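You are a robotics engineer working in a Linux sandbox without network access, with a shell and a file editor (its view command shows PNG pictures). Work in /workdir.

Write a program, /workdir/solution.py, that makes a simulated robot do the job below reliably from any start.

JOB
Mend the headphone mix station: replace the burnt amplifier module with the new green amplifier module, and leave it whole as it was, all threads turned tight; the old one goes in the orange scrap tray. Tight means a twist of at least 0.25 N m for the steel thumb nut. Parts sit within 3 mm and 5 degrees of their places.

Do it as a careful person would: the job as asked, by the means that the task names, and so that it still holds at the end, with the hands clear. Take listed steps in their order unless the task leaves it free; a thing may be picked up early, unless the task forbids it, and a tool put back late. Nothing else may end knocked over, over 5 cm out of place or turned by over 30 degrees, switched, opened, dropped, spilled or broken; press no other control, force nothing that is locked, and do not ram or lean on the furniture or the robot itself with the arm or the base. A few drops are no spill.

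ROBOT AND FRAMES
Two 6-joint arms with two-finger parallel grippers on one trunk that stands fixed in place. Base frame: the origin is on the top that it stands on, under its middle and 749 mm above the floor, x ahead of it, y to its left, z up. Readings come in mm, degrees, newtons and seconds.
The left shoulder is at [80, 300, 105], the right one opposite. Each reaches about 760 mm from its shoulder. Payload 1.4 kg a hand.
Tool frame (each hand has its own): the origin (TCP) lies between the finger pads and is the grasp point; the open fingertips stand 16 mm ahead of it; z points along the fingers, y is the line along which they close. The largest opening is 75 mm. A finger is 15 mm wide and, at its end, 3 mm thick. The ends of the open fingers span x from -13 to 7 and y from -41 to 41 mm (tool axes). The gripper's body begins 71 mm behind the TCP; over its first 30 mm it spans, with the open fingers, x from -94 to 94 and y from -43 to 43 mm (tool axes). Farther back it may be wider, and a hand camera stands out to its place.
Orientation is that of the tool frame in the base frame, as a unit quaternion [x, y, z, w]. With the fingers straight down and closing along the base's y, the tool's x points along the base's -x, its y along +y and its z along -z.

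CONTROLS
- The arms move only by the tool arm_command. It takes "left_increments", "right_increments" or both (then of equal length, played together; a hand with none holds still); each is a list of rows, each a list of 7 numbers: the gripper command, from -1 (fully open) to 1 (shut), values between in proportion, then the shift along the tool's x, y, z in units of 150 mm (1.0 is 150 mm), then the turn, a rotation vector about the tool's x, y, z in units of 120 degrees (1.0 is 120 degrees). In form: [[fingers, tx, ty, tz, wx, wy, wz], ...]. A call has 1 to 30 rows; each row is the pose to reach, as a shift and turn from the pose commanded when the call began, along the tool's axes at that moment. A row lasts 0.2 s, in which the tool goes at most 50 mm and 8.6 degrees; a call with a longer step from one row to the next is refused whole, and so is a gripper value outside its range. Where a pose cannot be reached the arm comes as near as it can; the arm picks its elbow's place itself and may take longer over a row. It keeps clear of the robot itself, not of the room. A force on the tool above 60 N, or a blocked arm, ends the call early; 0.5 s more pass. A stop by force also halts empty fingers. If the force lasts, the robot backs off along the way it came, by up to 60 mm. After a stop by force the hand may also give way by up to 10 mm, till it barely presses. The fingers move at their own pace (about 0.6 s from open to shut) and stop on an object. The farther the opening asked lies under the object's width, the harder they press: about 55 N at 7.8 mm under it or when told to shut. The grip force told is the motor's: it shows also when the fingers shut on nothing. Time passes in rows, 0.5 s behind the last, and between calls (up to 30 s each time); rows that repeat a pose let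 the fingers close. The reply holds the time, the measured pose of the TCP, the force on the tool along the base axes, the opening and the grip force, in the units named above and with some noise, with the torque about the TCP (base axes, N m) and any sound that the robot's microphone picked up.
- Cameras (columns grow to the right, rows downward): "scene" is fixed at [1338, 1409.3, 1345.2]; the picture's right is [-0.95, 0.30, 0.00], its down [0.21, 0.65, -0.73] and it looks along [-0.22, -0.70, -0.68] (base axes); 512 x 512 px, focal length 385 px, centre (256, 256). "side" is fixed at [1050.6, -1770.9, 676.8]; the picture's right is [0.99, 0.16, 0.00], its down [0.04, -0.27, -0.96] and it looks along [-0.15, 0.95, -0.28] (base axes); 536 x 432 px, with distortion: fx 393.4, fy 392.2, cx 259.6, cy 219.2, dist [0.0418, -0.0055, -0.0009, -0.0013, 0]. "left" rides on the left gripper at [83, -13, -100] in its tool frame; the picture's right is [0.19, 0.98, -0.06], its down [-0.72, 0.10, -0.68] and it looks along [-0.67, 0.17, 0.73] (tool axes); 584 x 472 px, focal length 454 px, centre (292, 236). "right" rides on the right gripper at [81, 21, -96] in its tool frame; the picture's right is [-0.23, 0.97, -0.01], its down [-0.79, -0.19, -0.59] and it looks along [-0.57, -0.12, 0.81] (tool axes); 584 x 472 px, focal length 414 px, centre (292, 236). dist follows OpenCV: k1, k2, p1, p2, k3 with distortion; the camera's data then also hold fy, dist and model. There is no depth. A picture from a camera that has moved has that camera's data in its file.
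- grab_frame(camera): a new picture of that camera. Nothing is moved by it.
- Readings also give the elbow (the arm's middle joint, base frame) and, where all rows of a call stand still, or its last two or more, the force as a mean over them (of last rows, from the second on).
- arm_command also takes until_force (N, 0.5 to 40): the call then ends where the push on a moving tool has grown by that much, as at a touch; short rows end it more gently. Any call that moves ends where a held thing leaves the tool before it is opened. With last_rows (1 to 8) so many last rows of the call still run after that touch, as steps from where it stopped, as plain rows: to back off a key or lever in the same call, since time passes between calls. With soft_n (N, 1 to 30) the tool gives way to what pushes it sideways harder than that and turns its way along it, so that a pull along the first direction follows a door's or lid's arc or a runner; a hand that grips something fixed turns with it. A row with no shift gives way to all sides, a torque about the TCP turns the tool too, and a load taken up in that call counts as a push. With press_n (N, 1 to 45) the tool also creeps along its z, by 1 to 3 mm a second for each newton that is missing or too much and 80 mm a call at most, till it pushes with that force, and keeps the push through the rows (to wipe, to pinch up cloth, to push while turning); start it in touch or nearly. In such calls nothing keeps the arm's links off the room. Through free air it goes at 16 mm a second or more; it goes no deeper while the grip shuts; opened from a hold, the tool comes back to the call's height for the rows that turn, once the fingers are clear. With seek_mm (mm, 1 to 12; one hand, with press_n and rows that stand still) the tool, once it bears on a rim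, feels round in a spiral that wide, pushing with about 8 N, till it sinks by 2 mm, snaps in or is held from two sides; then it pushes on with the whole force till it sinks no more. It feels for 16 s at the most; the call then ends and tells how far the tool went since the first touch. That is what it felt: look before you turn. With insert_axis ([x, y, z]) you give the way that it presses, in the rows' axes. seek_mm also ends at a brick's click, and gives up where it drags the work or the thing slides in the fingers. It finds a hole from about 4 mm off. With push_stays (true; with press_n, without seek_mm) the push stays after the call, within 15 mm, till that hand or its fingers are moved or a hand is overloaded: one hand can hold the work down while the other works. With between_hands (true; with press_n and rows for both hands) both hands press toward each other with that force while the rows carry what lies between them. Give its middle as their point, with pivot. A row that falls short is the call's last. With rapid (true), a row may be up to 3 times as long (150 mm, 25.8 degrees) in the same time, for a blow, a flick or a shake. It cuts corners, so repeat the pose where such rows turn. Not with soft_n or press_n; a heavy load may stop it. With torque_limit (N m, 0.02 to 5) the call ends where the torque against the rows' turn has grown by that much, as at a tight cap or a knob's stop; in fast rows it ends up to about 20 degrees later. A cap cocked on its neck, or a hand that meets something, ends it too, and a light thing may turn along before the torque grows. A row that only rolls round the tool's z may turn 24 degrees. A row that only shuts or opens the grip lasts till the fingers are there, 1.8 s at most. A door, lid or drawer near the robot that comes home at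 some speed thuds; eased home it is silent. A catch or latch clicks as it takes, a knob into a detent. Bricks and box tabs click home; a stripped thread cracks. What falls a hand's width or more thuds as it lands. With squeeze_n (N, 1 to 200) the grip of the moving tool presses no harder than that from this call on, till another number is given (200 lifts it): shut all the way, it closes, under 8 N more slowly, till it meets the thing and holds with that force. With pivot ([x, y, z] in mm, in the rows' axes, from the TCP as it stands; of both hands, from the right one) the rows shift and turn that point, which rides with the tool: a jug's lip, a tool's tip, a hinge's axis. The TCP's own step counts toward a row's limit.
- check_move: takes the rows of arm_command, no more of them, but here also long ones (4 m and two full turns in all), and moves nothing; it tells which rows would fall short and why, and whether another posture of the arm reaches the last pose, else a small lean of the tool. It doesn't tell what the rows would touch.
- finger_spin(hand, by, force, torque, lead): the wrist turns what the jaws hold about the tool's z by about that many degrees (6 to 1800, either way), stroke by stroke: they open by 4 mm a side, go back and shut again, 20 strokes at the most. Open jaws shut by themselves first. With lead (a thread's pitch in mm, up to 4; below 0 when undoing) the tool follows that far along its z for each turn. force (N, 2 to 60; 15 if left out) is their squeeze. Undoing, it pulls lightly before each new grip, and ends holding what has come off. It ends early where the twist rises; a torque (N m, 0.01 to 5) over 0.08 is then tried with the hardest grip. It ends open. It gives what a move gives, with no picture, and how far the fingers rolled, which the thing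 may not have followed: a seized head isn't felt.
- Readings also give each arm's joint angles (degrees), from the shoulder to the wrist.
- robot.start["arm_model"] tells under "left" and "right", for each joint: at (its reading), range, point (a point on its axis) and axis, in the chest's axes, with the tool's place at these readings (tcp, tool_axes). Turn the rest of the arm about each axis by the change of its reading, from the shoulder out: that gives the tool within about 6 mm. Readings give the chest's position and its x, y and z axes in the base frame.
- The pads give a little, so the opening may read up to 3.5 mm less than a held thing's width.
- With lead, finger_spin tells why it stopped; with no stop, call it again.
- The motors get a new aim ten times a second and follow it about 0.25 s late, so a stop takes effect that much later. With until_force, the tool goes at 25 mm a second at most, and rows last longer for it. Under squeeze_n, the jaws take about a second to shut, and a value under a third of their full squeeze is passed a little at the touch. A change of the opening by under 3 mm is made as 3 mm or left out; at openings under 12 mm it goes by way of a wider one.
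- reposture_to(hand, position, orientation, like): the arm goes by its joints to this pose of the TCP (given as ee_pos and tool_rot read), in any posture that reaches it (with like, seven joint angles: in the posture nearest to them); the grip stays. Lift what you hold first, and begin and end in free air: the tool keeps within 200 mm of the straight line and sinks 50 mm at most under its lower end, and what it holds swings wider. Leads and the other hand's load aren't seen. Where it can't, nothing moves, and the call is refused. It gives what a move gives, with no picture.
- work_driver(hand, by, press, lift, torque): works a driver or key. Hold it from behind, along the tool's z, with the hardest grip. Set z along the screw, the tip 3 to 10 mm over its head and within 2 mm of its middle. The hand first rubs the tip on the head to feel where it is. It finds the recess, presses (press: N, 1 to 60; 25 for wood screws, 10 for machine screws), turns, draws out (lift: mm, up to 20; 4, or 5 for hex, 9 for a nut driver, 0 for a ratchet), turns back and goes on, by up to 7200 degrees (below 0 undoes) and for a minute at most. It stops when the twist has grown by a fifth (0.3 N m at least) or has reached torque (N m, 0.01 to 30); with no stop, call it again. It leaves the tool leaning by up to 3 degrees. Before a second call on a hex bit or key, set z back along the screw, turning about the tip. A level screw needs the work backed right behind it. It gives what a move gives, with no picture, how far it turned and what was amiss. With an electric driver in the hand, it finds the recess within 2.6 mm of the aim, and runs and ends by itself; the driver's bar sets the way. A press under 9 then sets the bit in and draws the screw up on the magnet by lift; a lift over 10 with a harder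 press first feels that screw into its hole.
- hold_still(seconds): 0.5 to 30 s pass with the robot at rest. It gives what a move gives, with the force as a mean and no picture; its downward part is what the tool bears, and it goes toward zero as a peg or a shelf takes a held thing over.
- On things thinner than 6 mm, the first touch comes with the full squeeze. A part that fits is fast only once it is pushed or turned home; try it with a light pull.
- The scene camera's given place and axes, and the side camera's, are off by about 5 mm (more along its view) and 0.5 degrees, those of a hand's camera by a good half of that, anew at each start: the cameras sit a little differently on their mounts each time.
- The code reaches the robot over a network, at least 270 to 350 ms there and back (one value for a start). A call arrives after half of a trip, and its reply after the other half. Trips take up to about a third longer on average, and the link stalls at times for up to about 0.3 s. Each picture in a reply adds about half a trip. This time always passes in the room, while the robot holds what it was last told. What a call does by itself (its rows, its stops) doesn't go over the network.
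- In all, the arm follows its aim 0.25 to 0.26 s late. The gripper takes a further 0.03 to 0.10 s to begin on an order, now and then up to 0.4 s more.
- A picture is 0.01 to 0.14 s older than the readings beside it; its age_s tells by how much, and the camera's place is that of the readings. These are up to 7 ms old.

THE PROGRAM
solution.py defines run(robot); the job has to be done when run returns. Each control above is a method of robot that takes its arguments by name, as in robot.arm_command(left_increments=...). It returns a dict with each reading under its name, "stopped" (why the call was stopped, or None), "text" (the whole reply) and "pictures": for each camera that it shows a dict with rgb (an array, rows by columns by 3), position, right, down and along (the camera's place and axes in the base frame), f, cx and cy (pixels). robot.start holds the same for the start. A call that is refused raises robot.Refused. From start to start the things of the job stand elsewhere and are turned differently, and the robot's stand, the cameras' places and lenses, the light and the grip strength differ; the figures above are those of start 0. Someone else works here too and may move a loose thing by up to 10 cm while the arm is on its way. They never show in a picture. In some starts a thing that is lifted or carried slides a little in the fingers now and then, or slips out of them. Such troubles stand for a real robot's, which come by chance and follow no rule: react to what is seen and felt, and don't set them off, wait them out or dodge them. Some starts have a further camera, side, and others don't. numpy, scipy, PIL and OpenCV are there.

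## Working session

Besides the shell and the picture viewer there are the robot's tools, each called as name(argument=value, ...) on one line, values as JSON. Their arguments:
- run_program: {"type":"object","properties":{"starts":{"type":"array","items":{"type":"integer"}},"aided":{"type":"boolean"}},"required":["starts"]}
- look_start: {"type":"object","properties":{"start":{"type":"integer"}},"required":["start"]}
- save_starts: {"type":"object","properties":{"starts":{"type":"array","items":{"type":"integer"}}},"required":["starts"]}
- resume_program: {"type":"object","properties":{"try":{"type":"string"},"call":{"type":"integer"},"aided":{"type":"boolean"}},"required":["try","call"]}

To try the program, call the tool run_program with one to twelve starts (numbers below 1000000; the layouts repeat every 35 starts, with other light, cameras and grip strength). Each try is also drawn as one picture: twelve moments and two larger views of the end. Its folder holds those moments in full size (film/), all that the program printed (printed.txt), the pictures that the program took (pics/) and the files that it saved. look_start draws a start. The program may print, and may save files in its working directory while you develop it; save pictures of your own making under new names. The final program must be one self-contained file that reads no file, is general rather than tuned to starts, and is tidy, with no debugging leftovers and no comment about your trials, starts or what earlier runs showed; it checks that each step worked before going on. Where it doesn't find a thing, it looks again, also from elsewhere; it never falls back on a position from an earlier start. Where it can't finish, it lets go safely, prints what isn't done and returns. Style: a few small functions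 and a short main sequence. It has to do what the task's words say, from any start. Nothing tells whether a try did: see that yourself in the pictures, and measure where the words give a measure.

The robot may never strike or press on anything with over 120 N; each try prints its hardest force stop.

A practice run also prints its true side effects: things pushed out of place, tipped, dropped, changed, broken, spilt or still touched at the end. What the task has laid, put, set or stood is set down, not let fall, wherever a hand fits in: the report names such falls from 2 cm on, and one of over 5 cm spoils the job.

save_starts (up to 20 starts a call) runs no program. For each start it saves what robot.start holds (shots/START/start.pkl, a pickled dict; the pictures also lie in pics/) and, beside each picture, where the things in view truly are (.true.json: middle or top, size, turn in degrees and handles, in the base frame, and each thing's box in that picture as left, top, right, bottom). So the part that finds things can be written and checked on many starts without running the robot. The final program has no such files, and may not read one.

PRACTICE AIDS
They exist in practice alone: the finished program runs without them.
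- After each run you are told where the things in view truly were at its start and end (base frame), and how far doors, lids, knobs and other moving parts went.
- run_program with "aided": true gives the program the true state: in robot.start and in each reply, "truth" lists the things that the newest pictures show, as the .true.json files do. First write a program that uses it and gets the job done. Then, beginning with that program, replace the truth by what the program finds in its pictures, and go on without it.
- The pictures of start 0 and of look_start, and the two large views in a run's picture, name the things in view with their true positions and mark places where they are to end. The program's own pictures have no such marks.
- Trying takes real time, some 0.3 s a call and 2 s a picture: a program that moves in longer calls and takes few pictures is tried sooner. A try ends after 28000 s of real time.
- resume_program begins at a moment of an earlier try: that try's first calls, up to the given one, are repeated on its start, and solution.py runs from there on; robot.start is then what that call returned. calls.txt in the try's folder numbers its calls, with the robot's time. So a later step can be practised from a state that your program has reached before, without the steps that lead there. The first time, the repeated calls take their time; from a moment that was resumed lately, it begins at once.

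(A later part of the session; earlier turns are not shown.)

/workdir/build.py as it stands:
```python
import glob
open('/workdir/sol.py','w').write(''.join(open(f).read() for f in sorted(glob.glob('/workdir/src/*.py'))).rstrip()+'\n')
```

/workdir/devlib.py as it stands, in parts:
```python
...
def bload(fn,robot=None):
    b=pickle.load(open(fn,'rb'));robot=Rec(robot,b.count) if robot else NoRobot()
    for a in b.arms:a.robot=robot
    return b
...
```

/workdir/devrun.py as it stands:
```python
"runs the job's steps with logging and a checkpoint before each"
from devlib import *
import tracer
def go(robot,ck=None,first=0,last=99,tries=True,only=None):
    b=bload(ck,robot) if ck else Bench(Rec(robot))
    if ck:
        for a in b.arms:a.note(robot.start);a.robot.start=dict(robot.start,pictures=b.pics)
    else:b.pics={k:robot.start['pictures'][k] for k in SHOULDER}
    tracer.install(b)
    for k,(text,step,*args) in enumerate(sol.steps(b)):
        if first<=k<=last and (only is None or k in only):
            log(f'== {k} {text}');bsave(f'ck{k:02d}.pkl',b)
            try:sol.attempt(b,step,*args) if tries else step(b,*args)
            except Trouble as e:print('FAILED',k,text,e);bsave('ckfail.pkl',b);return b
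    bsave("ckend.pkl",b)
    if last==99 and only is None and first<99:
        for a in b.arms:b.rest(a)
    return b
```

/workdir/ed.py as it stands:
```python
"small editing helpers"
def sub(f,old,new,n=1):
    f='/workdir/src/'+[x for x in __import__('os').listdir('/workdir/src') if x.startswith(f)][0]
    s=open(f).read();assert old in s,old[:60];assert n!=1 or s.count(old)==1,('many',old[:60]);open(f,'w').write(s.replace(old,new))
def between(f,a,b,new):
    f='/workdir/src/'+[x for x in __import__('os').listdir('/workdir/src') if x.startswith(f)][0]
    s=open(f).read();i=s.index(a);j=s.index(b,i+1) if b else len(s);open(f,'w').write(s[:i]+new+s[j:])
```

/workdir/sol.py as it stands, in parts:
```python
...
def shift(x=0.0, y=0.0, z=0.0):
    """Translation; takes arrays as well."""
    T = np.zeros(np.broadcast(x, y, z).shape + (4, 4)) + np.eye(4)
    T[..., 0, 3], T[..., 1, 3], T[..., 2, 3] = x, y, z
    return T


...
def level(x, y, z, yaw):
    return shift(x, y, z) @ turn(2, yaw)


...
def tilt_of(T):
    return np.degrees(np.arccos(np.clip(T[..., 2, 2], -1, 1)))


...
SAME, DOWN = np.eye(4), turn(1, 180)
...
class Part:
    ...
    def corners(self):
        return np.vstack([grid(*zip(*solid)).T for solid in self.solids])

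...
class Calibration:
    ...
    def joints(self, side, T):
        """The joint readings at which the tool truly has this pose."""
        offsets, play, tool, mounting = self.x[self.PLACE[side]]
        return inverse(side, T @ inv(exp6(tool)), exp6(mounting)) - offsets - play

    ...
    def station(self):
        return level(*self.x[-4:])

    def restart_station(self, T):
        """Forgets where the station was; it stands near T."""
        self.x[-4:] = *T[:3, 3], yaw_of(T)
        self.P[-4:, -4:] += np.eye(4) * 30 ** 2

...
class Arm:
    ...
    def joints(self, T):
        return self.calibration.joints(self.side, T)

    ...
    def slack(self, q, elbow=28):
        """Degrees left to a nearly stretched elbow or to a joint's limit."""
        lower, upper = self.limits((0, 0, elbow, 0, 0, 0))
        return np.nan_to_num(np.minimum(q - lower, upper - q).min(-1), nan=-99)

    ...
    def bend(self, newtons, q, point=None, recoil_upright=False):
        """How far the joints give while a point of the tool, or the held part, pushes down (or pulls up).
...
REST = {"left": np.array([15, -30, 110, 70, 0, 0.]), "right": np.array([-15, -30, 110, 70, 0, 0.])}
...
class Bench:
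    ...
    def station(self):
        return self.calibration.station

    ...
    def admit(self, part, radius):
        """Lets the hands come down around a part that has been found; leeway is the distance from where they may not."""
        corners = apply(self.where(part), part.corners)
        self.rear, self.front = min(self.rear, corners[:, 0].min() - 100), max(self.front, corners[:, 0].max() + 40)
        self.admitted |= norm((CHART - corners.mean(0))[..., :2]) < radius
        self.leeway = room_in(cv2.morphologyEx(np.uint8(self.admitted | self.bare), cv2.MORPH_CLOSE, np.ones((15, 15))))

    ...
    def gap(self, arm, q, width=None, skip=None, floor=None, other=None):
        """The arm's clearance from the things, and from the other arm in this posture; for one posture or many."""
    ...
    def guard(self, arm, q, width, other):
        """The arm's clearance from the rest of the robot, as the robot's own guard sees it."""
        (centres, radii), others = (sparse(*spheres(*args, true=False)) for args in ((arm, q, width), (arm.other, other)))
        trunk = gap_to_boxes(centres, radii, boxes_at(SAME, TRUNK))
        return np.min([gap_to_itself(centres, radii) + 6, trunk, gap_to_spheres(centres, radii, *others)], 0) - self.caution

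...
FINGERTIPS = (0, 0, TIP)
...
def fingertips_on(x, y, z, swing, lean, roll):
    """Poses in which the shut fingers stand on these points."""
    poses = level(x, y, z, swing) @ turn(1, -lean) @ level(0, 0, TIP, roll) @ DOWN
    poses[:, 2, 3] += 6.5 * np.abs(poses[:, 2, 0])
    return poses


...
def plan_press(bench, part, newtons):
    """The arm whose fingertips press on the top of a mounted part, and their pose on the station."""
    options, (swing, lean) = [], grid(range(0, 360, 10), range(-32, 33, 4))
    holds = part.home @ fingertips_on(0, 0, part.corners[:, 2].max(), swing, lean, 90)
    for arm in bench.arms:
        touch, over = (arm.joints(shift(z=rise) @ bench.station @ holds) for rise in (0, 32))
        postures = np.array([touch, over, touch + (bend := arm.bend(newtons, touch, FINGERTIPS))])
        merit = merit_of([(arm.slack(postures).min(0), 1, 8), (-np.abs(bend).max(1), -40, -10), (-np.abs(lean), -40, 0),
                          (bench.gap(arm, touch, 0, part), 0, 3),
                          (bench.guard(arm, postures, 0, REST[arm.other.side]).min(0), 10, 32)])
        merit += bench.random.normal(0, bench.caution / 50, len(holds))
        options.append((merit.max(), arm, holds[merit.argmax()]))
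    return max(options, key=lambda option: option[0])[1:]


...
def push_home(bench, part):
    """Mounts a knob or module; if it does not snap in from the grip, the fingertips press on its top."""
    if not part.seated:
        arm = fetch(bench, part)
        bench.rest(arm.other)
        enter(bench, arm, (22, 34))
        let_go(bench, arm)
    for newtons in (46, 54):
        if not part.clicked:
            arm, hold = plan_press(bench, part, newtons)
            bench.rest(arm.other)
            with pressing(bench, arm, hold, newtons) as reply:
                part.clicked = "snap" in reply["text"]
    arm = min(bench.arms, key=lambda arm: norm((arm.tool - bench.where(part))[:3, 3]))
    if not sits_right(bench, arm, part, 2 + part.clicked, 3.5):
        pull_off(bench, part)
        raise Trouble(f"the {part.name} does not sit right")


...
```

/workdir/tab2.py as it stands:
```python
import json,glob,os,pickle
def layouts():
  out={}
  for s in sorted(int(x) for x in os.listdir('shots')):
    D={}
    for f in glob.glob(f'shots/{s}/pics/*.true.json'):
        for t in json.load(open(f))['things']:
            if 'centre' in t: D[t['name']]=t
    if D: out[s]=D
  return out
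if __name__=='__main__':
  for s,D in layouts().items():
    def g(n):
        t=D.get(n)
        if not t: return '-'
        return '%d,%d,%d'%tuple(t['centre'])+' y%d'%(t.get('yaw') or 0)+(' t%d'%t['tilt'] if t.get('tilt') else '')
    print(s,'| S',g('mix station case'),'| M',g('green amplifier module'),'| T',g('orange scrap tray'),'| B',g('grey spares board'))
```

```bash
cd /workdir && cat > x.py <<'EOF'
from ed import *
sub('h_','fingertips_on(0, 0, part.corners[:, 2].max(), swing','fingertips_on(0, 0, part.rise + part.corners[:, 2].max(), swing')
sub('i_','''                part.clicked = "snap" in reply["text"]
    arm = min''','''                part.rise, part.clicked = 0, "snap" in reply["text"]
    arm = min''')
EOF
python x.py && python build.py && cat > x2.py <<'EOF'
from devlib import *
import tab2,time
b=bload('runs/060_start350/ck18.pkl')
for n,D in sorted(tab2.layouts().items()):
    t=D['mix station case']
    b.calibration.restart_station(level(*(np.array(t['centre'])+[0,0,14]),t['yaw'])); b.admit(b.case,190)
    out=[];t0=time.time()
    for p in b.small+[b.tray]: p.T=None
    for part in [b.new]+b.knobs:
        b.plate.seated=part is not b.new; b.plate.T=None
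        for p in b.nuts:p.seated=part is not b.new
        for k,p in enumerate(b.knobs):p.seated=part is not b.new and k<=b.knobs.index(part)
        arm,hold=plan_press(b,part,54)
        q,o=(arm.joints(shift(z=z)@b.station@hold) for z in (0,32));bend=arm.bend(54,q,FINGERTIPS);Q=np.array([q,o,q+bend])
        out.append('%s l%2.0f s%2.0f b%2.0f g%2.0f/%2.0f'%(arm.side[0],tilt_of(hold@DOWN),arm.slack(Q).min(),abs(bend).max(),b.gap(arm,q,0,part),min(99,b.guard(arm,Q,0,REST[arm.other.side]).min())))
    print('%2d'%(n%35),' | '.join(out),round(time.time()-t0))
EOF
python x2.py
```

```text
 0 r l 4 s 9 b10 g18/48 | r l 0 s15 b10 g 7/78 | r l 0 s15 b 9 g 7/77 | r l 0 s15 b 9 g 7/91 | r l 0 s15 b 9 g 7/99 | r l 0 s15 b10 g 7/99 2
 1 r l 0 s21 b11 g18/99 | r l 0 s14 b11 g 7/99 | r l 0 s15 b10 g 7/99 | r l 0 s15 b 9 g 7/81 | r l 0 s15 b10 g 7/59 | r l 0 s15 b10 g 7/45 2
 2 r l 0 s17 b12 g18/71 | r l 0 s12 b11 g 7/99 | r l 0 s11 b12 g 7/99 | r l 0 s 9 b13 g 7/99 | l l 0 s11 b13 g 8/99 | l l 0 s12 b12 g 8/99 2
 3 r l 0 s21 b10 g18/99 | r l 0 s12 b12 g 7/99 | r l 0 s12 b12 g 7/99 | r l 0 s13 b12 g 7/99 | r l 0 s12 b12 g 7/99 | r l 0 s12 b13 g 7/99 2
 4 r l 0 s17 b13 g18/99 | r l 0 s11 b13 g 7/99 | r l 0 s10 b14 g 7/99 | r l 0 s 8 b15 g 7/99 | l l 0 s 8 b16 g 8/99 | l l 0 s 9 b14 g 8/99 2
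 5 r l 0 s20 b11 g18/99 | r l 0 s14 b10 g 7/99 | r l 0 s13 b11 g 7/99 | r l 0 s12 b12 g 7/99 | r l 0 s10 b13 g 7/99 | r l 0 s 8 b14 g 7/99 2
 6 r l 0 s21 b 9 g18/77 | r l 0 s14 b11 g 7/99 | r l 0 s14 b11 g 7/99 | r l 0 s13 b12 g 7/99 | r l 0 s13 b12 g 7/76 | l l 0 s14 b12 g 8/58 2
 7 r l 0 s15 b 9 g18/61 | r l 0 s14 b 9 g 7/87 | r l 0 s14 b10 g 7/74 | r l 0 s11 b 9 g 7/41 | r l 4 s 8 b10 g 7/32 | r l 8 s 7 b14 g 7/33 2
 8 r l 0 s17 b13 g18/98 | r l 0 s10 b14 g 7/99 | r l 0 s 9 b14 g 7/99 | l l 0 s 9 b14 g 8/99 | l l 0 s13 b13 g 8/99 | l l 0 s15 b11 g 8/99 2
 9 r l 0 s21 b10 g18/88 | r l 0 s15 b 9 g 7/74 | r l 0 s15 b10 g 7/54 | r l 0 s15 b10 g 7/40 | r l 0 s15 b10 g 7/41 | r l 0 s15 b10 g 7/49 2
10 r l 0 s21 b10 g18/92 | r l 0 s15 b 9 g 7/42 | r l 0 s15 b 9 g 7/73 | r l 0 s14 b10 g 7/50 | r l 0 s14 b10 g 7/33 | r l 0 s14 b10 g 7/32 2
11 r l 0 s21 b11 g18/99 | r l 0 s11 b13 g 7/99 | r l 0 s13 b12 g 7/99 | r l 0 s15 b10 g 7/99 | r l 0 s15 b 9 g 7/92 | r l 0 s12 b 9 g 7/53 2
12 l l 0 s16 b14 g19/99 | r l 0 s 8 b14 g 7/99 | r l 4 s 9 b16 g 7/99 | l l 4 s 9 b16 g 8/99 | l l 0 s 8 b15 g 8/99 | l l 0 s 8 b15 g 8/99 2
13 l l 0 s22 b11 g19/42 | r l 0 s14 b11 g 7/55 | r l 0 s13 b12 g 7/43 | l l 0 s15 b11 g 8/54 | l l 0 s16 b10 g 8/62 | l l 0 s16 b10 g 8/59 2
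15 r l 0 s20 b10 g18/60 | r l 0 s 9 b10 g 7/48 | r l 0 s14 b 9 g 7/77 | r l 0 s15 b 9 g 7/99 | r l 0 s14 b11 g 7/99 | r l 0 s11 b13 g 7/99 2
16 l l 0 s19 b13 g19/99 | l l 4 s 9 b17 g 8/99 | l l 0 s 8 b16 g 8/99 | l l 0 s 9 b14 g 8/99 | l l 0 s11 b14 g 8/99 | l l 0 s13 b13 g 8/99 2
17 l l 0 s19 b13 g19/99 | r l 0 s11 b13 g 7/99 | r l 0 s 9 b15 g 7/99 | l l 0 s 9 b15 g 8/99 | l l 0 s 8 b16 g 8/99 | l l 4 s 9 b16 g 8/99 2
18 r l 0 s22 b10 g18/99 | r l 0 s15 b10 g 7/99 | r l 0 s14 b11 g 7/99 | r l 0 s14 b12 g 7/99 | r l 0 s12 b13 g 7/99 | r l 0 s11 b14 g 7/99 2
19 r l 0 s16 b 9 g18/67 | r l 0 s13 b 9 g 7/76 | r l 0 s14 b 9 g 7/97 | r l 0 s14 b10 g 7/95 | r l 0 s13 b11 g 7/78 | r l 0 s11 b12 g 7/71 2
20 r l 0 s22 b10 g18/86 | r l 0 s15 b 9 g 7/35 | r l 0 s15 b10 g 7/33 | r l 0 s15 b10 g 7/42 | r l 0 s15 b 9 g 7/62 | r l 0 s15 b 9 g 7/88 2
21 l l 0 s21 b11 g19/44 | r l 0 s14 b10 g 7/68 | r l 0 s13 b12 g 7/75 | l l 0 s13 b13 g 8/86 | l l 0 s14 b12 g 8/99 | l l 0 s15 b11 g 8/99 2
22 r l 0 s20 b11 g18/99 | r l 0 s15 b10 g 7/99 | r l 0 s14 b11 g 7/99 | r l 0 s13 b12 g 7/99 | r l 0 s11 b14 g 7/99 | r l 0 s 9 b15 g 7/99 2
23 r l 0 s19 b 9 g18/82 | r l 0 s14 b10 g 7/91 | r l 0 s14 b 9 g 7/89 | r l 0 s13 b 9 g 7/62 | r l 0 s 9 b 9 g 7/32 | r l 4 s 8 b11 g 7/36 2
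24 r l 0 s18 b12 g18/99 | r l 0 s14 b10 g 7/78 | r l 0 s14 b10 g 7/92 | r l 0 s13 b10 g 7/99 | r l 0 s12 b11 g 7/99 | r l 0 s11 b12 g 7/99 2
25 r l 0 s18 b12 g18/40 | r l 0 s13 b10 g 7/89 | r l 0 s12 b12 g 7/72 | l l 0 s12 b12 g 8/64 | l l 0 s14 b11 g 8/77 | l l 0 s15 b 9 g 8/82 2
26 r l 0 s13 b15 g18/99 | r l 0 s13 b11 g 7/99 | r l 0 s11 b12 g 7/99 | r l 0 s 9 b14 g 7/99 | r l 4 s 9 b16 g 7/99 | r l 8 s 8 b17 g 7/99 2
27 r l 0 s16 b14 g18/99 | r l 0 s11 b14 g 7/99 | r l 0 s 8 b15 g 7/99 | r l 4 s 9 b16 g 7/99 | l l 0 s 9 b15 g 8/99 | l l 0 s10 b14 g 8/99 2
28 r l 0 s21 b10 g18/84 | r l 0 s10 b 9 g 7/42 | r l 0 s14 b 9 g 7/72 | r l 0 s15 b10 g 7/99 | r l 0 s14 b11 g 7/99 | r l 0 s12 b12 g 7/99 2
29 r l 0 s19 b 9 g18/81 | r l 0 s10 b13 g 7/99 | r l 0 s12 b12 g 7/94 | r l 0 s13 b11 g 7/56 | r l 0 s13 b10 g 7/34 | r l 0 s13 b 9 g 7/36 2
30 l l 0 s20 b12 g19/37 | r l 0 s14 b 9 g 7/33 | r l 0 s14 b10 g 7/32 | r l 0 s13 b11 g 7/59 | r l 0 s11 b13 g 7/96 | r l 0 s 8 b14 g 7/99 2
31 r l 0 s15 b14 g18/99 | r l 4 s 8 b16 g 7/99 | r l 4 s 8 b16 g 7/99 | l l 0 s 9 b14 g 8/99 | l l 0 s11 b13 g 8/99 | l l 0 s13 b11 g 8/99 2
32 r l 0 s17 b13 g18/87 | r l 0 s14 b10 g 7/52 | r l 0 s13 b10 g 7/84 | r l 0 s12 b12 g 7/99 | r l 0 s10 b13 g 7/99 | r l 0 s 8 b15 g 7/99 2
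33 r l 0 s19 b11 g18/54 | l l 0 s13 b12 g 8/99 | l l 0 s13 b12 g 8/71 | l l 0 s12 b12 g 8/40 | r l 0 s12 b11 g 7/33 | r l 0 s13 b 9 g 7/30 2
34 l l 0 s17 b14 g19/99 | r l 0 s11 b13 g 7/99 | r l 0 s 9 b15 g 7/99 | l l 0 s 8 b16 g 8/99 | l l 0 s 8 b15 g 8/99 | l l 0 s11 b14 g 8/99 2
 0 r l 4 s 9 b10 g18/48 | r l 0 s15 b10 g 7/78 | r l 0 s15 b 9 g 7/77 | r l 0 s15 b 9 g 7/91 | r l 0 s15 b 9 g 7/99 | r l 0 s15 b10 g 7/99 2
 1 r l 0 s21 b11 g18/99 | r l 0 s14 b11 g 7/99 | r l 0 s15 b10 g 7/99 | r l 0 s15 b 9 g 7/81 | r l 0 s15 b10 g 7/59 | r l 0 s15 b10 g 7/45 2
14 l l 0 s 9 b16 g19/99 | r l 0 s10 b14 g 7/99 | r l 0 s 7 b16 g 7/99 | r l 8 s 9 b17 g 7/99 | l l12 s 8 b18 g 8/99 | l l12 s 9 b18 g 8/99 2
 2 r l 0 s17 b12 g18/71 | r l 0 s12 b11 g 7/99 | r l 0 s11 b12 g 7/99 | r l 0 s 9 b13 g 7/99 | l l 0 s11 b13 g 8/99 | l l 0 s12 b12 g 8/99 2
 4 r l 0 s17 b13 g18/99 | r l 0 s11 b13 g 7/99 | r l 0 s10 b14 g 7/99 | r l 0 s 8 b15 g 7/99 | l l 0 s 8 b16 g 8/99 | l l 0 s 9 b14 g 8/99 2
 5 r l 0 s20 b11 g18/99 | r l 0 s14 b10 g 7/99 | r l 0 s13 b11 g 7/99 | r l 0 s12 b12 g 7/99 | r l 0 s10 b13 g 7/99 | r l 0 s 8 b14 g 7/99 2
 7 r l 0 s15 b 9 g18/61 | r l 0 s14 b 9 g 7/87 | r l 0 s14 b10 g 7/74 | r l 0 s11 b 9 g 7/41 | r l 4 s 8 b10 g 7/32 | r l 8 s 7 b14 g 7/33 2
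12 l l 0 s16 b14 g19/99 | r l 0 s 8 b14 g 7/99 | r l 4 s 9 b16 g 7/99 | l l 4 s 9 b16 g 8/99 | l l 0 s 8 b15 g 8/99 | l l 0 s 8 b15 g 8/99 2
18 r l 0 s22 b10 g18/99 | r l 0 s15 b10 g 7/99 | r l 0 s14 b11 g 7/99 | r l 0 s14 b12 g 7/99 | r l 0 s12 b13 g 7/99 | r l 0 s11 b14 g 7/99 2
23 r l 0 s19 b 9 g18/82 | r l 0 s14 b10 g 7/91 | r l 0 s14 b 9 g 7/89 | r l 0 s13 b 9 g 7/62 | r l 0 s 9 b 9 g 7/32 | r l 4 s 8 b11 g 7/36 2
25 r l 0 s18 b12 g18/39 | r l 0 s13 b10 g 7/88 | r l 0 s12 b12 g 7/71 | l l 0 s12 b12 g 8/63 | l l 0 s14 b11 g 8/76 | l l 0 s15 b 9 g 8/81 2
27 r l 0 s16 b14 g18/99 | r l 0 s11 b14 g 7/99 | r l 0 s 8 b15 g 7/99 | r l 4 s 9 b16 g 7/99 | l l 0 s 9 b15 g 8/99 | l l 0 s10 b14 g 8/99 2
 2 r l 0 s17 b12 g18/71 | r l 0 s12 b11 g 7/99 | r l 0 s11 b12 g 7/99 | r l 0 s 9 b13 g 7/99 | l l 0 s11 b13 g 8/99 | l l 0 s12 b12 g 8/99 2
12 l l 0 s16 b14 g19/99 | r l 0 s 8 b14 g 7/99 | r l 4 s 9 b16 g 7/99 | l l 4 s 9 b16 g 8/99 | l l 0 s 8 b15 g 8/99 | l l 0 s 8 b15 g 8/99 2
18 r l 0 s22 b10 g18/99 | r l 0 s15 b10 g 7/99 | r l 0 s14 b11 g 7/99 | r l 0 s14 b12 g 7/99 | r l 0 s12 b13 g 7/99 | r l 0 s11 b14 g 7/99 2
23 r l 0 s19 b 9 g18/82 | r l 0 s14 b10 g 7/91 | r l 0 s14 b 9 g 7/89 | r l 0 s13 b 9 g 7/62 | r l 0 s 9 b 9 g 7/32 | r l 4 s 8 b11 g 7/36 2
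 1 r l 0 s21 b11 g18/99 | r l 0 s14 b11 g 7/99 | r l 0 s15 b10 g 7/99 | r l 0 s15 b 9 g 7/81 | r l 0 s15 b10 g 7/59 | r l 0 s15 b10 g 7/45 2
12 l l 0 s16 b14 g19/99 | r l 0 s 8 b14 g 7/99 | r l 4 s 9 b16 g 7/99 | l l 4 s 9 b16 g 8/99 | l l 0 s 8 b15 g 8/99 | l l 0 s 8 b15 g 8/99 2
 1 r l 0 s21 b11 g18/99 | r l 0 s14 b11 g 7/99 | r l 0 s15 b10 g 7/99 | r l 0 s15 b 9 g 7/81 | r l 0 s15 b10 g 7/59 | r l 0 s15 b10 g 7/45 2
12 l l 0 s16 b14 g19/99 | r l 0 s 8 b14 g 7/99 | r l 4 s 9 b16 g 7/99 | l l 4 s 9 b16 g 8/99 | l l 0 s 8 b15 g 8/99 | l l 0 s 8 b15 g 8/99 2
 1 r l 0 s21 b11 g18/99 | r l 0 s14 b11 g 7/99 | r l 0 s15 b10 g 7/99 | r l 0 s15 b 9 g 7/81 | r l 0 s15 b10 g 7/59 | r l 0 s15 b10 g 7/45 2
 1 r l 0 s21 b11 g18/99 | r l 0 s14 b11 g 7/99 | r l 0 s15 b10 g 7/99 | r l 0 s15 b 9 g 7/81 | r l 0 s15 b10 g 7/59 | r l 0 s15 b10 g 7/45 2
 1 r l 0 s21 b11 g18/99 | r l 0 s14 b11 g 7/99 | r l 0 s15 b10 g 7/99 | r l 0 s15 b 9 g 7/81 | r l 0 s15 b10 g 7/59 | r l 0 s15 b10 g 7/45 2
27 r l 0 s16 b14 g18/99 | r l 0 s11 b14 g 7/99 | r l 0 s 8 b15 g 7/99 | r l 4 s 9 b16 g 7/99 | l l 0 s 9 b15 g 8/99 | l l 0 s10 b14 g 8/99 2
28 r l 0 s21 b10 g18/84 | r l 0 s10 b 9 g 7/42 | r l 0 s14 b 9 g 7/72 | r l 0 s15 b10 g 7/99 | r l 0 s14 b11 g 7/99 | r l 0 s12 b12 g 7/99 2
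30 l l 0 s20 b12 g19/37 | r l 0 s14 b 9 g 7/33 | r l 0 s14 b10 g 7/32 | r l 0 s13 b11 g 7/59 | r l 0 s11 b13 g 7/96 | r l 0 s 8 b14 g 7/99 2
31 r l 0 s15 b14 g18/99 | r l 4 s 8 b16 g 7/99 | r l 4 s 8 b16 g 7/99 | l l 0 s 9 b14 g 8/99 | l l 0 s11 b13 g 8/99 | l l 0 s13 b11 g 8/99 2
32 r l 0 s17 b13 g18/87 | r l 0 s14 b10 g 7/52 | r l 0 s13 b10 g 7/84 | r l 0 s12 b12 g 7/99 | r l 0 s10 b13 g 7/99 | r l 0 s 8 b15 g 7/99 2
34 l l 0 s17 b14 g19/99 | r l 0 s11 b13 g 7/99 | r l 0 s 9 b15 g 7/99 | l l 0 s 8 b16 g 8/99 | l l 0 s 8 b15 g 8/99 | l l 0 s11 b14 g 8/99 2
19 r l 0 s16 b 9 g18/67 | r l 0 s13 b 9 g 7/76 | r l 0 s14 b 9 g 7/97 | r l 0 s14 b10 g 7/95 | r l 0 s13 b11 g 7/78 | r l 0 s11 b12 g 7/71 2
```

```bash
cd /workdir && cat > solution.py <<'EOF'
import sys;sys.path.insert(0,'/workdir')
from devrun import *
_enter=sol.enter
def weak(bench,arm,pushes,*a):
    return _enter(bench,arm,(9,) if len(pushes)==2 else pushes,*a)
sol.enter=weak
def run(robot):go(robot)
EOF
df -h /workdir | tail -1
```

```text
/dev/vda        252G   14G   69G  17% /
```

run_program(starts=[364,376,392,399])

```text
start 364: the program ran to its end; ended at 2651 s after 1907 calls; force stops 0; side effects: none; picture: runs/065_start364/film.png
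truly, at the start (base frame, mm): mix station case middle [403.0, -17.0, 21.0], turned 55.0 degrees; mix station faceplate middle [403.0, -17.0, 43.0], turned 55.0 degrees; green amplifier module middle [423.0, 359.0, 13.0], turned -134.0 degrees; steel thumb nut middle [325.0, -67.0, 42.0], turned 55.0 degrees; steel thumb nut middle [425.0, 73.0, 42.0], turned 55.0 degrees; red level knob middle [380.0, -104.0, 47.0], turned 55.0 degrees; yellow level knob middle [404.0, -70.0, 47.0], turned 55.0 degrees; green level knob middle [429.0, -36.0, 47.0], turned 55.0 degrees; blue level knob middle [453.0, -1.0, 47.0], turned 55.0 degrees; white level knob middle [478.0, 33.0, 47.0], turned 55.0 degrees; orange scrap tray top [270.0, 219.0, 5.0], turned -142.0 degrees; grey spares board middle [355.0, 294.0, 0.0], turned 104.0 degrees; orange scrap tray middle [270.0, 219.0, 12.0], turned -142.0 degrees; pink polishing cloth middle [195.0, -557.0, 10.0], its own corners [[210.0, -668.0, -7.0], [189.0, -576.0, -8.0], [103.0, -503.0, -8.0], [292.0, -538.0, -8.0]], 32% lying open; blue album cassette middle [331.0, -322.0, -271.0], turned -179.0 degrees; black stylus scale middle [379.0, 266.0, -295.0], turned 98.0 degrees
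truly, at the end (base frame, mm): mix station case middle [403.0, -18.0, 21.0], turned 55.0 degrees; mix station faceplate middle [395.0, -287.0, 3.0], turned 20.0 degrees; green amplifier module middle [122.0, 110.0, 4.0], turned 88.0 degrees; steel thumb nut middle [190.0, 7.0, -1.0], turned 69.0 degrees; steel thumb nut middle [228.0, -85.0, -1.0], turned 105.0 degrees; red level knob middle [263.0, 20.0, 3.0], turned 77.0 degrees; yellow level knob middle [300.0, 79.0, 3.0], turned 32.0 degrees; green level knob middle [204.0, 131.0, 3.0], turned 95.0 degrees; blue level knob middle [358.0, 136.0, 3.0], turned 60.0 degrees; white level knob middle [295.0, -157.0, 3.0], turned 16.0 degrees; burnt amplifier module middle [271.0, 219.0, 17.0], turned -23.0 degrees; pink polishing cloth middle [195.0, -557.0, 10.0], its own corners [[210.0, -668.0, -7.0], [189.0, -576.0, -8.0], [103.0, -503.0, -8.0], [292.0, -538.0, -8.0]], 32% lying open; orange scrap tray middle [271.0, 219.0, 12.0], turned -142.0 degrees; grey spares board middle [355.0, 294.0, 0.0], turned 104.0 degrees
FAILED 10 plug in the new module the new module does not go in

start 376: the program ran to its end; ended at 2600 s after 1800 calls; force stops 0; side effects: none; picture: runs/065_start376/film.png
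truly, at the start (base frame, mm): mix station case middle [343.0, -46.0, 27.0], turned 23.0 degrees; mix station faceplate middle [343.0, -46.0, 50.0], turned 23.0 degrees; green amplifier module middle [394.0, 331.0, 19.0], turned -6.0 degrees; steel thumb nut middle [251.0, -48.0, 49.0], turned 23.0 degrees; steel thumb nut middle [409.0, 19.0, 49.0], turned 23.0 degrees; red level knob middle [278.0, -108.0, 54.0], turned 23.0 degrees; yellow level knob middle [317.0, -92.0, 54.0], turned 23.0 degrees; green level knob middle [356.0, -76.0, 54.0], turned 23.0 degrees; blue level knob middle [394.0, -59.0, 54.0], turned 23.0 degrees; white level knob middle [433.0, -43.0, 54.0], turned 23.0 degrees; orange scrap tray top [279.0, 329.0, 11.0], turned 87.0 degrees; grey spares board middle [319.0, 281.0, 6.0], turned 90.0 degrees; orange scrap tray middle [279.0, 329.0, 18.0], turned 87.0 degrees; pink polishing cloth middle [120.0, -553.0, 17.0], its own corners [[125.0, -665.0, 0.0], [112.0, -570.0, -1.0], [33.0, -490.0, -1.0], [218.0, -542.0, -1.0]], 32% lying open; yellow kids t-shirt middle [100.0, 571.0, 30.0], its own corners (two of the hem, then the upper outer ends) [[180.0, 572.0, 0.0], [107.0, 567.0, 0.0], [56.0, 672.0, -1.0], [152.0, 492.0, -1.0]], the middle of its top edge [18.0, 597.0, 3.0], 20% lying open
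truly, at the end (base frame, mm): mix station case middle [343.0, -46.0, 27.0], turned 23.0 degrees; mix station faceplate middle [223.0, 78.0, 10.0], turned 26.0 degrees; green amplifier module middle [343.0, -333.0, 10.0], turned -28.0 degrees; steel thumb nut middle [186.0, -98.0, 6.0], turned 12.0 degrees; steel thumb nut middle [136.0, -104.0, 6.0], turned 123.0 degrees; red level knob middle [174.0, -177.0, 9.0], turned 71.0 degrees; yellow level knob middle [367.0, -167.0, 9.0], turned 10.0 degrees; white level knob middle [232.0, -181.0, 9.0], turned -24.0 degrees; orange scrap tray top [280.0, 331.0, 11.0], turned 88.0 degrees; pink polishing cloth middle [120.0, -553.0, 17.0], its own corners [[125.0, -665.0, 0.0], [112.0, -570.0, -1.0], [33.0, -490.0, -1.0], [218.0, -542.0, -1.0]], 32% lying open; grey spares board middle [319.0, 281.0, 6.0], turned 90.0 degrees; orange scrap tray middle [280.0, 331.0, 18.0], turned 88.0 degrees
FAILED 10 plug in the new module the new module does not go in

start 392: the program ran to its end; ended at 2413 s after 1770 calls; force stops 0; side effects: none; picture: runs/065_start392/film.png
truly, at the start (base frame, mm): mix station case middle [234.0, -207.0, 25.0], turned -100.0 degrees; mix station faceplate middle [234.0, -207.0, 47.0], turned -100.0 degrees; green amplifier module middle [98.0, -580.0, 8.0], turned -177.0 degrees; steel thumb nut middle [282.0, -128.0, 46.0], turned -100.0 degrees; steel thumb nut middle [253.0, -297.0, 46.0], turned -100.0 degrees; red level knob middle [216.0, -119.0, 51.0], turned -100.0 degrees; yellow level knob middle [209.0, -160.0, 51.0], turned -100.0 degrees; green level knob middle [202.0, -201.0, 51.0], turned -100.0 degrees; blue level knob middle [195.0, -243.0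, 51.0], turned -100.0 degrees; white level knob middle [188.0, -284.0, 51.0], turned -100.0 degrees; orange scrap tray top [215.0, -442.0, 9.0], turned 56.0 degrees; pink polishing cloth middle [261.0, 337.0, 14.0], its own corners [[239.0, 446.0, -3.0], [266.0, 355.0, -3.0], [357.0, 289.0, -3.0], [166.0, 311.0, -3.0]], 32% lying open; care kit leaflet middle [605.0, 259.0, 231.0], turned -83.0 degrees; orange scrap tray middle [215.0, -442.0, 16.0], turned 56.0 degrees; mix station leaflet middle [662.0, -196.0, 231.0], turned -84.0 degrees; grey spares board middle [170.0, -486.0, 4.0], turned -88.0 degrees
truly, at the end (base frame, mm): mix station case middle [232.0, -207.0, 25.0], turned -100.0 degrees; mix station faceplate middle [237.0, 38.0, 7.0], turned -166.0 degrees; green amplifier module middle [348.0, -73.0, 8.0], turned -162.0 degrees; steel thumb nut middle [376.0, -124.0, 3.0], turned -128.0 degrees; steel thumb nut middle [252.0, -616.0, 3.0], turned -162.0 degrees; red level knob middle [120.0, -119.0, 7.0], turned 169.0 degrees; yellow level knob middle [364.0, -197.0, 7.0], turned -140.0 degrees; green level knob middle [261.0, -347.0, 7.0], turned -140.0 degrees; blue level knob middle [347.0, -300.0, 7.0], turned -108.0 degrees; white level knob middle [339.0, -476.0, 7.0], turned -150.0 degrees; burnt amplifier module middle [215.0, -443.0, 21.0], turned -63.0 degrees; orange scrap tray top [215.0, -442.0, 9.0], turned 56.0 degrees; pink polishing cloth middle [261.0, 337.0, 14.0], its own corners [[239.0, 446.0, -3.0], [266.0, 355.0, -3.0], [357.0, 289.0, -3.0], [166.0, 311.0, -3.0]], 32% lying open; orange scrap tray middle [215.0, -442.0, 16.0], turned 56.0 degrees; grey spares board middle [170.0, -486.0, 4.0], turned -88.0 degrees; care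 kit leaflet middle [605.0, 259.0, 231.0], turned -83.0 degrees
FAILED 10 plug in the new module the new module does not go in

start 399: the simulator could not run this start; take another
```

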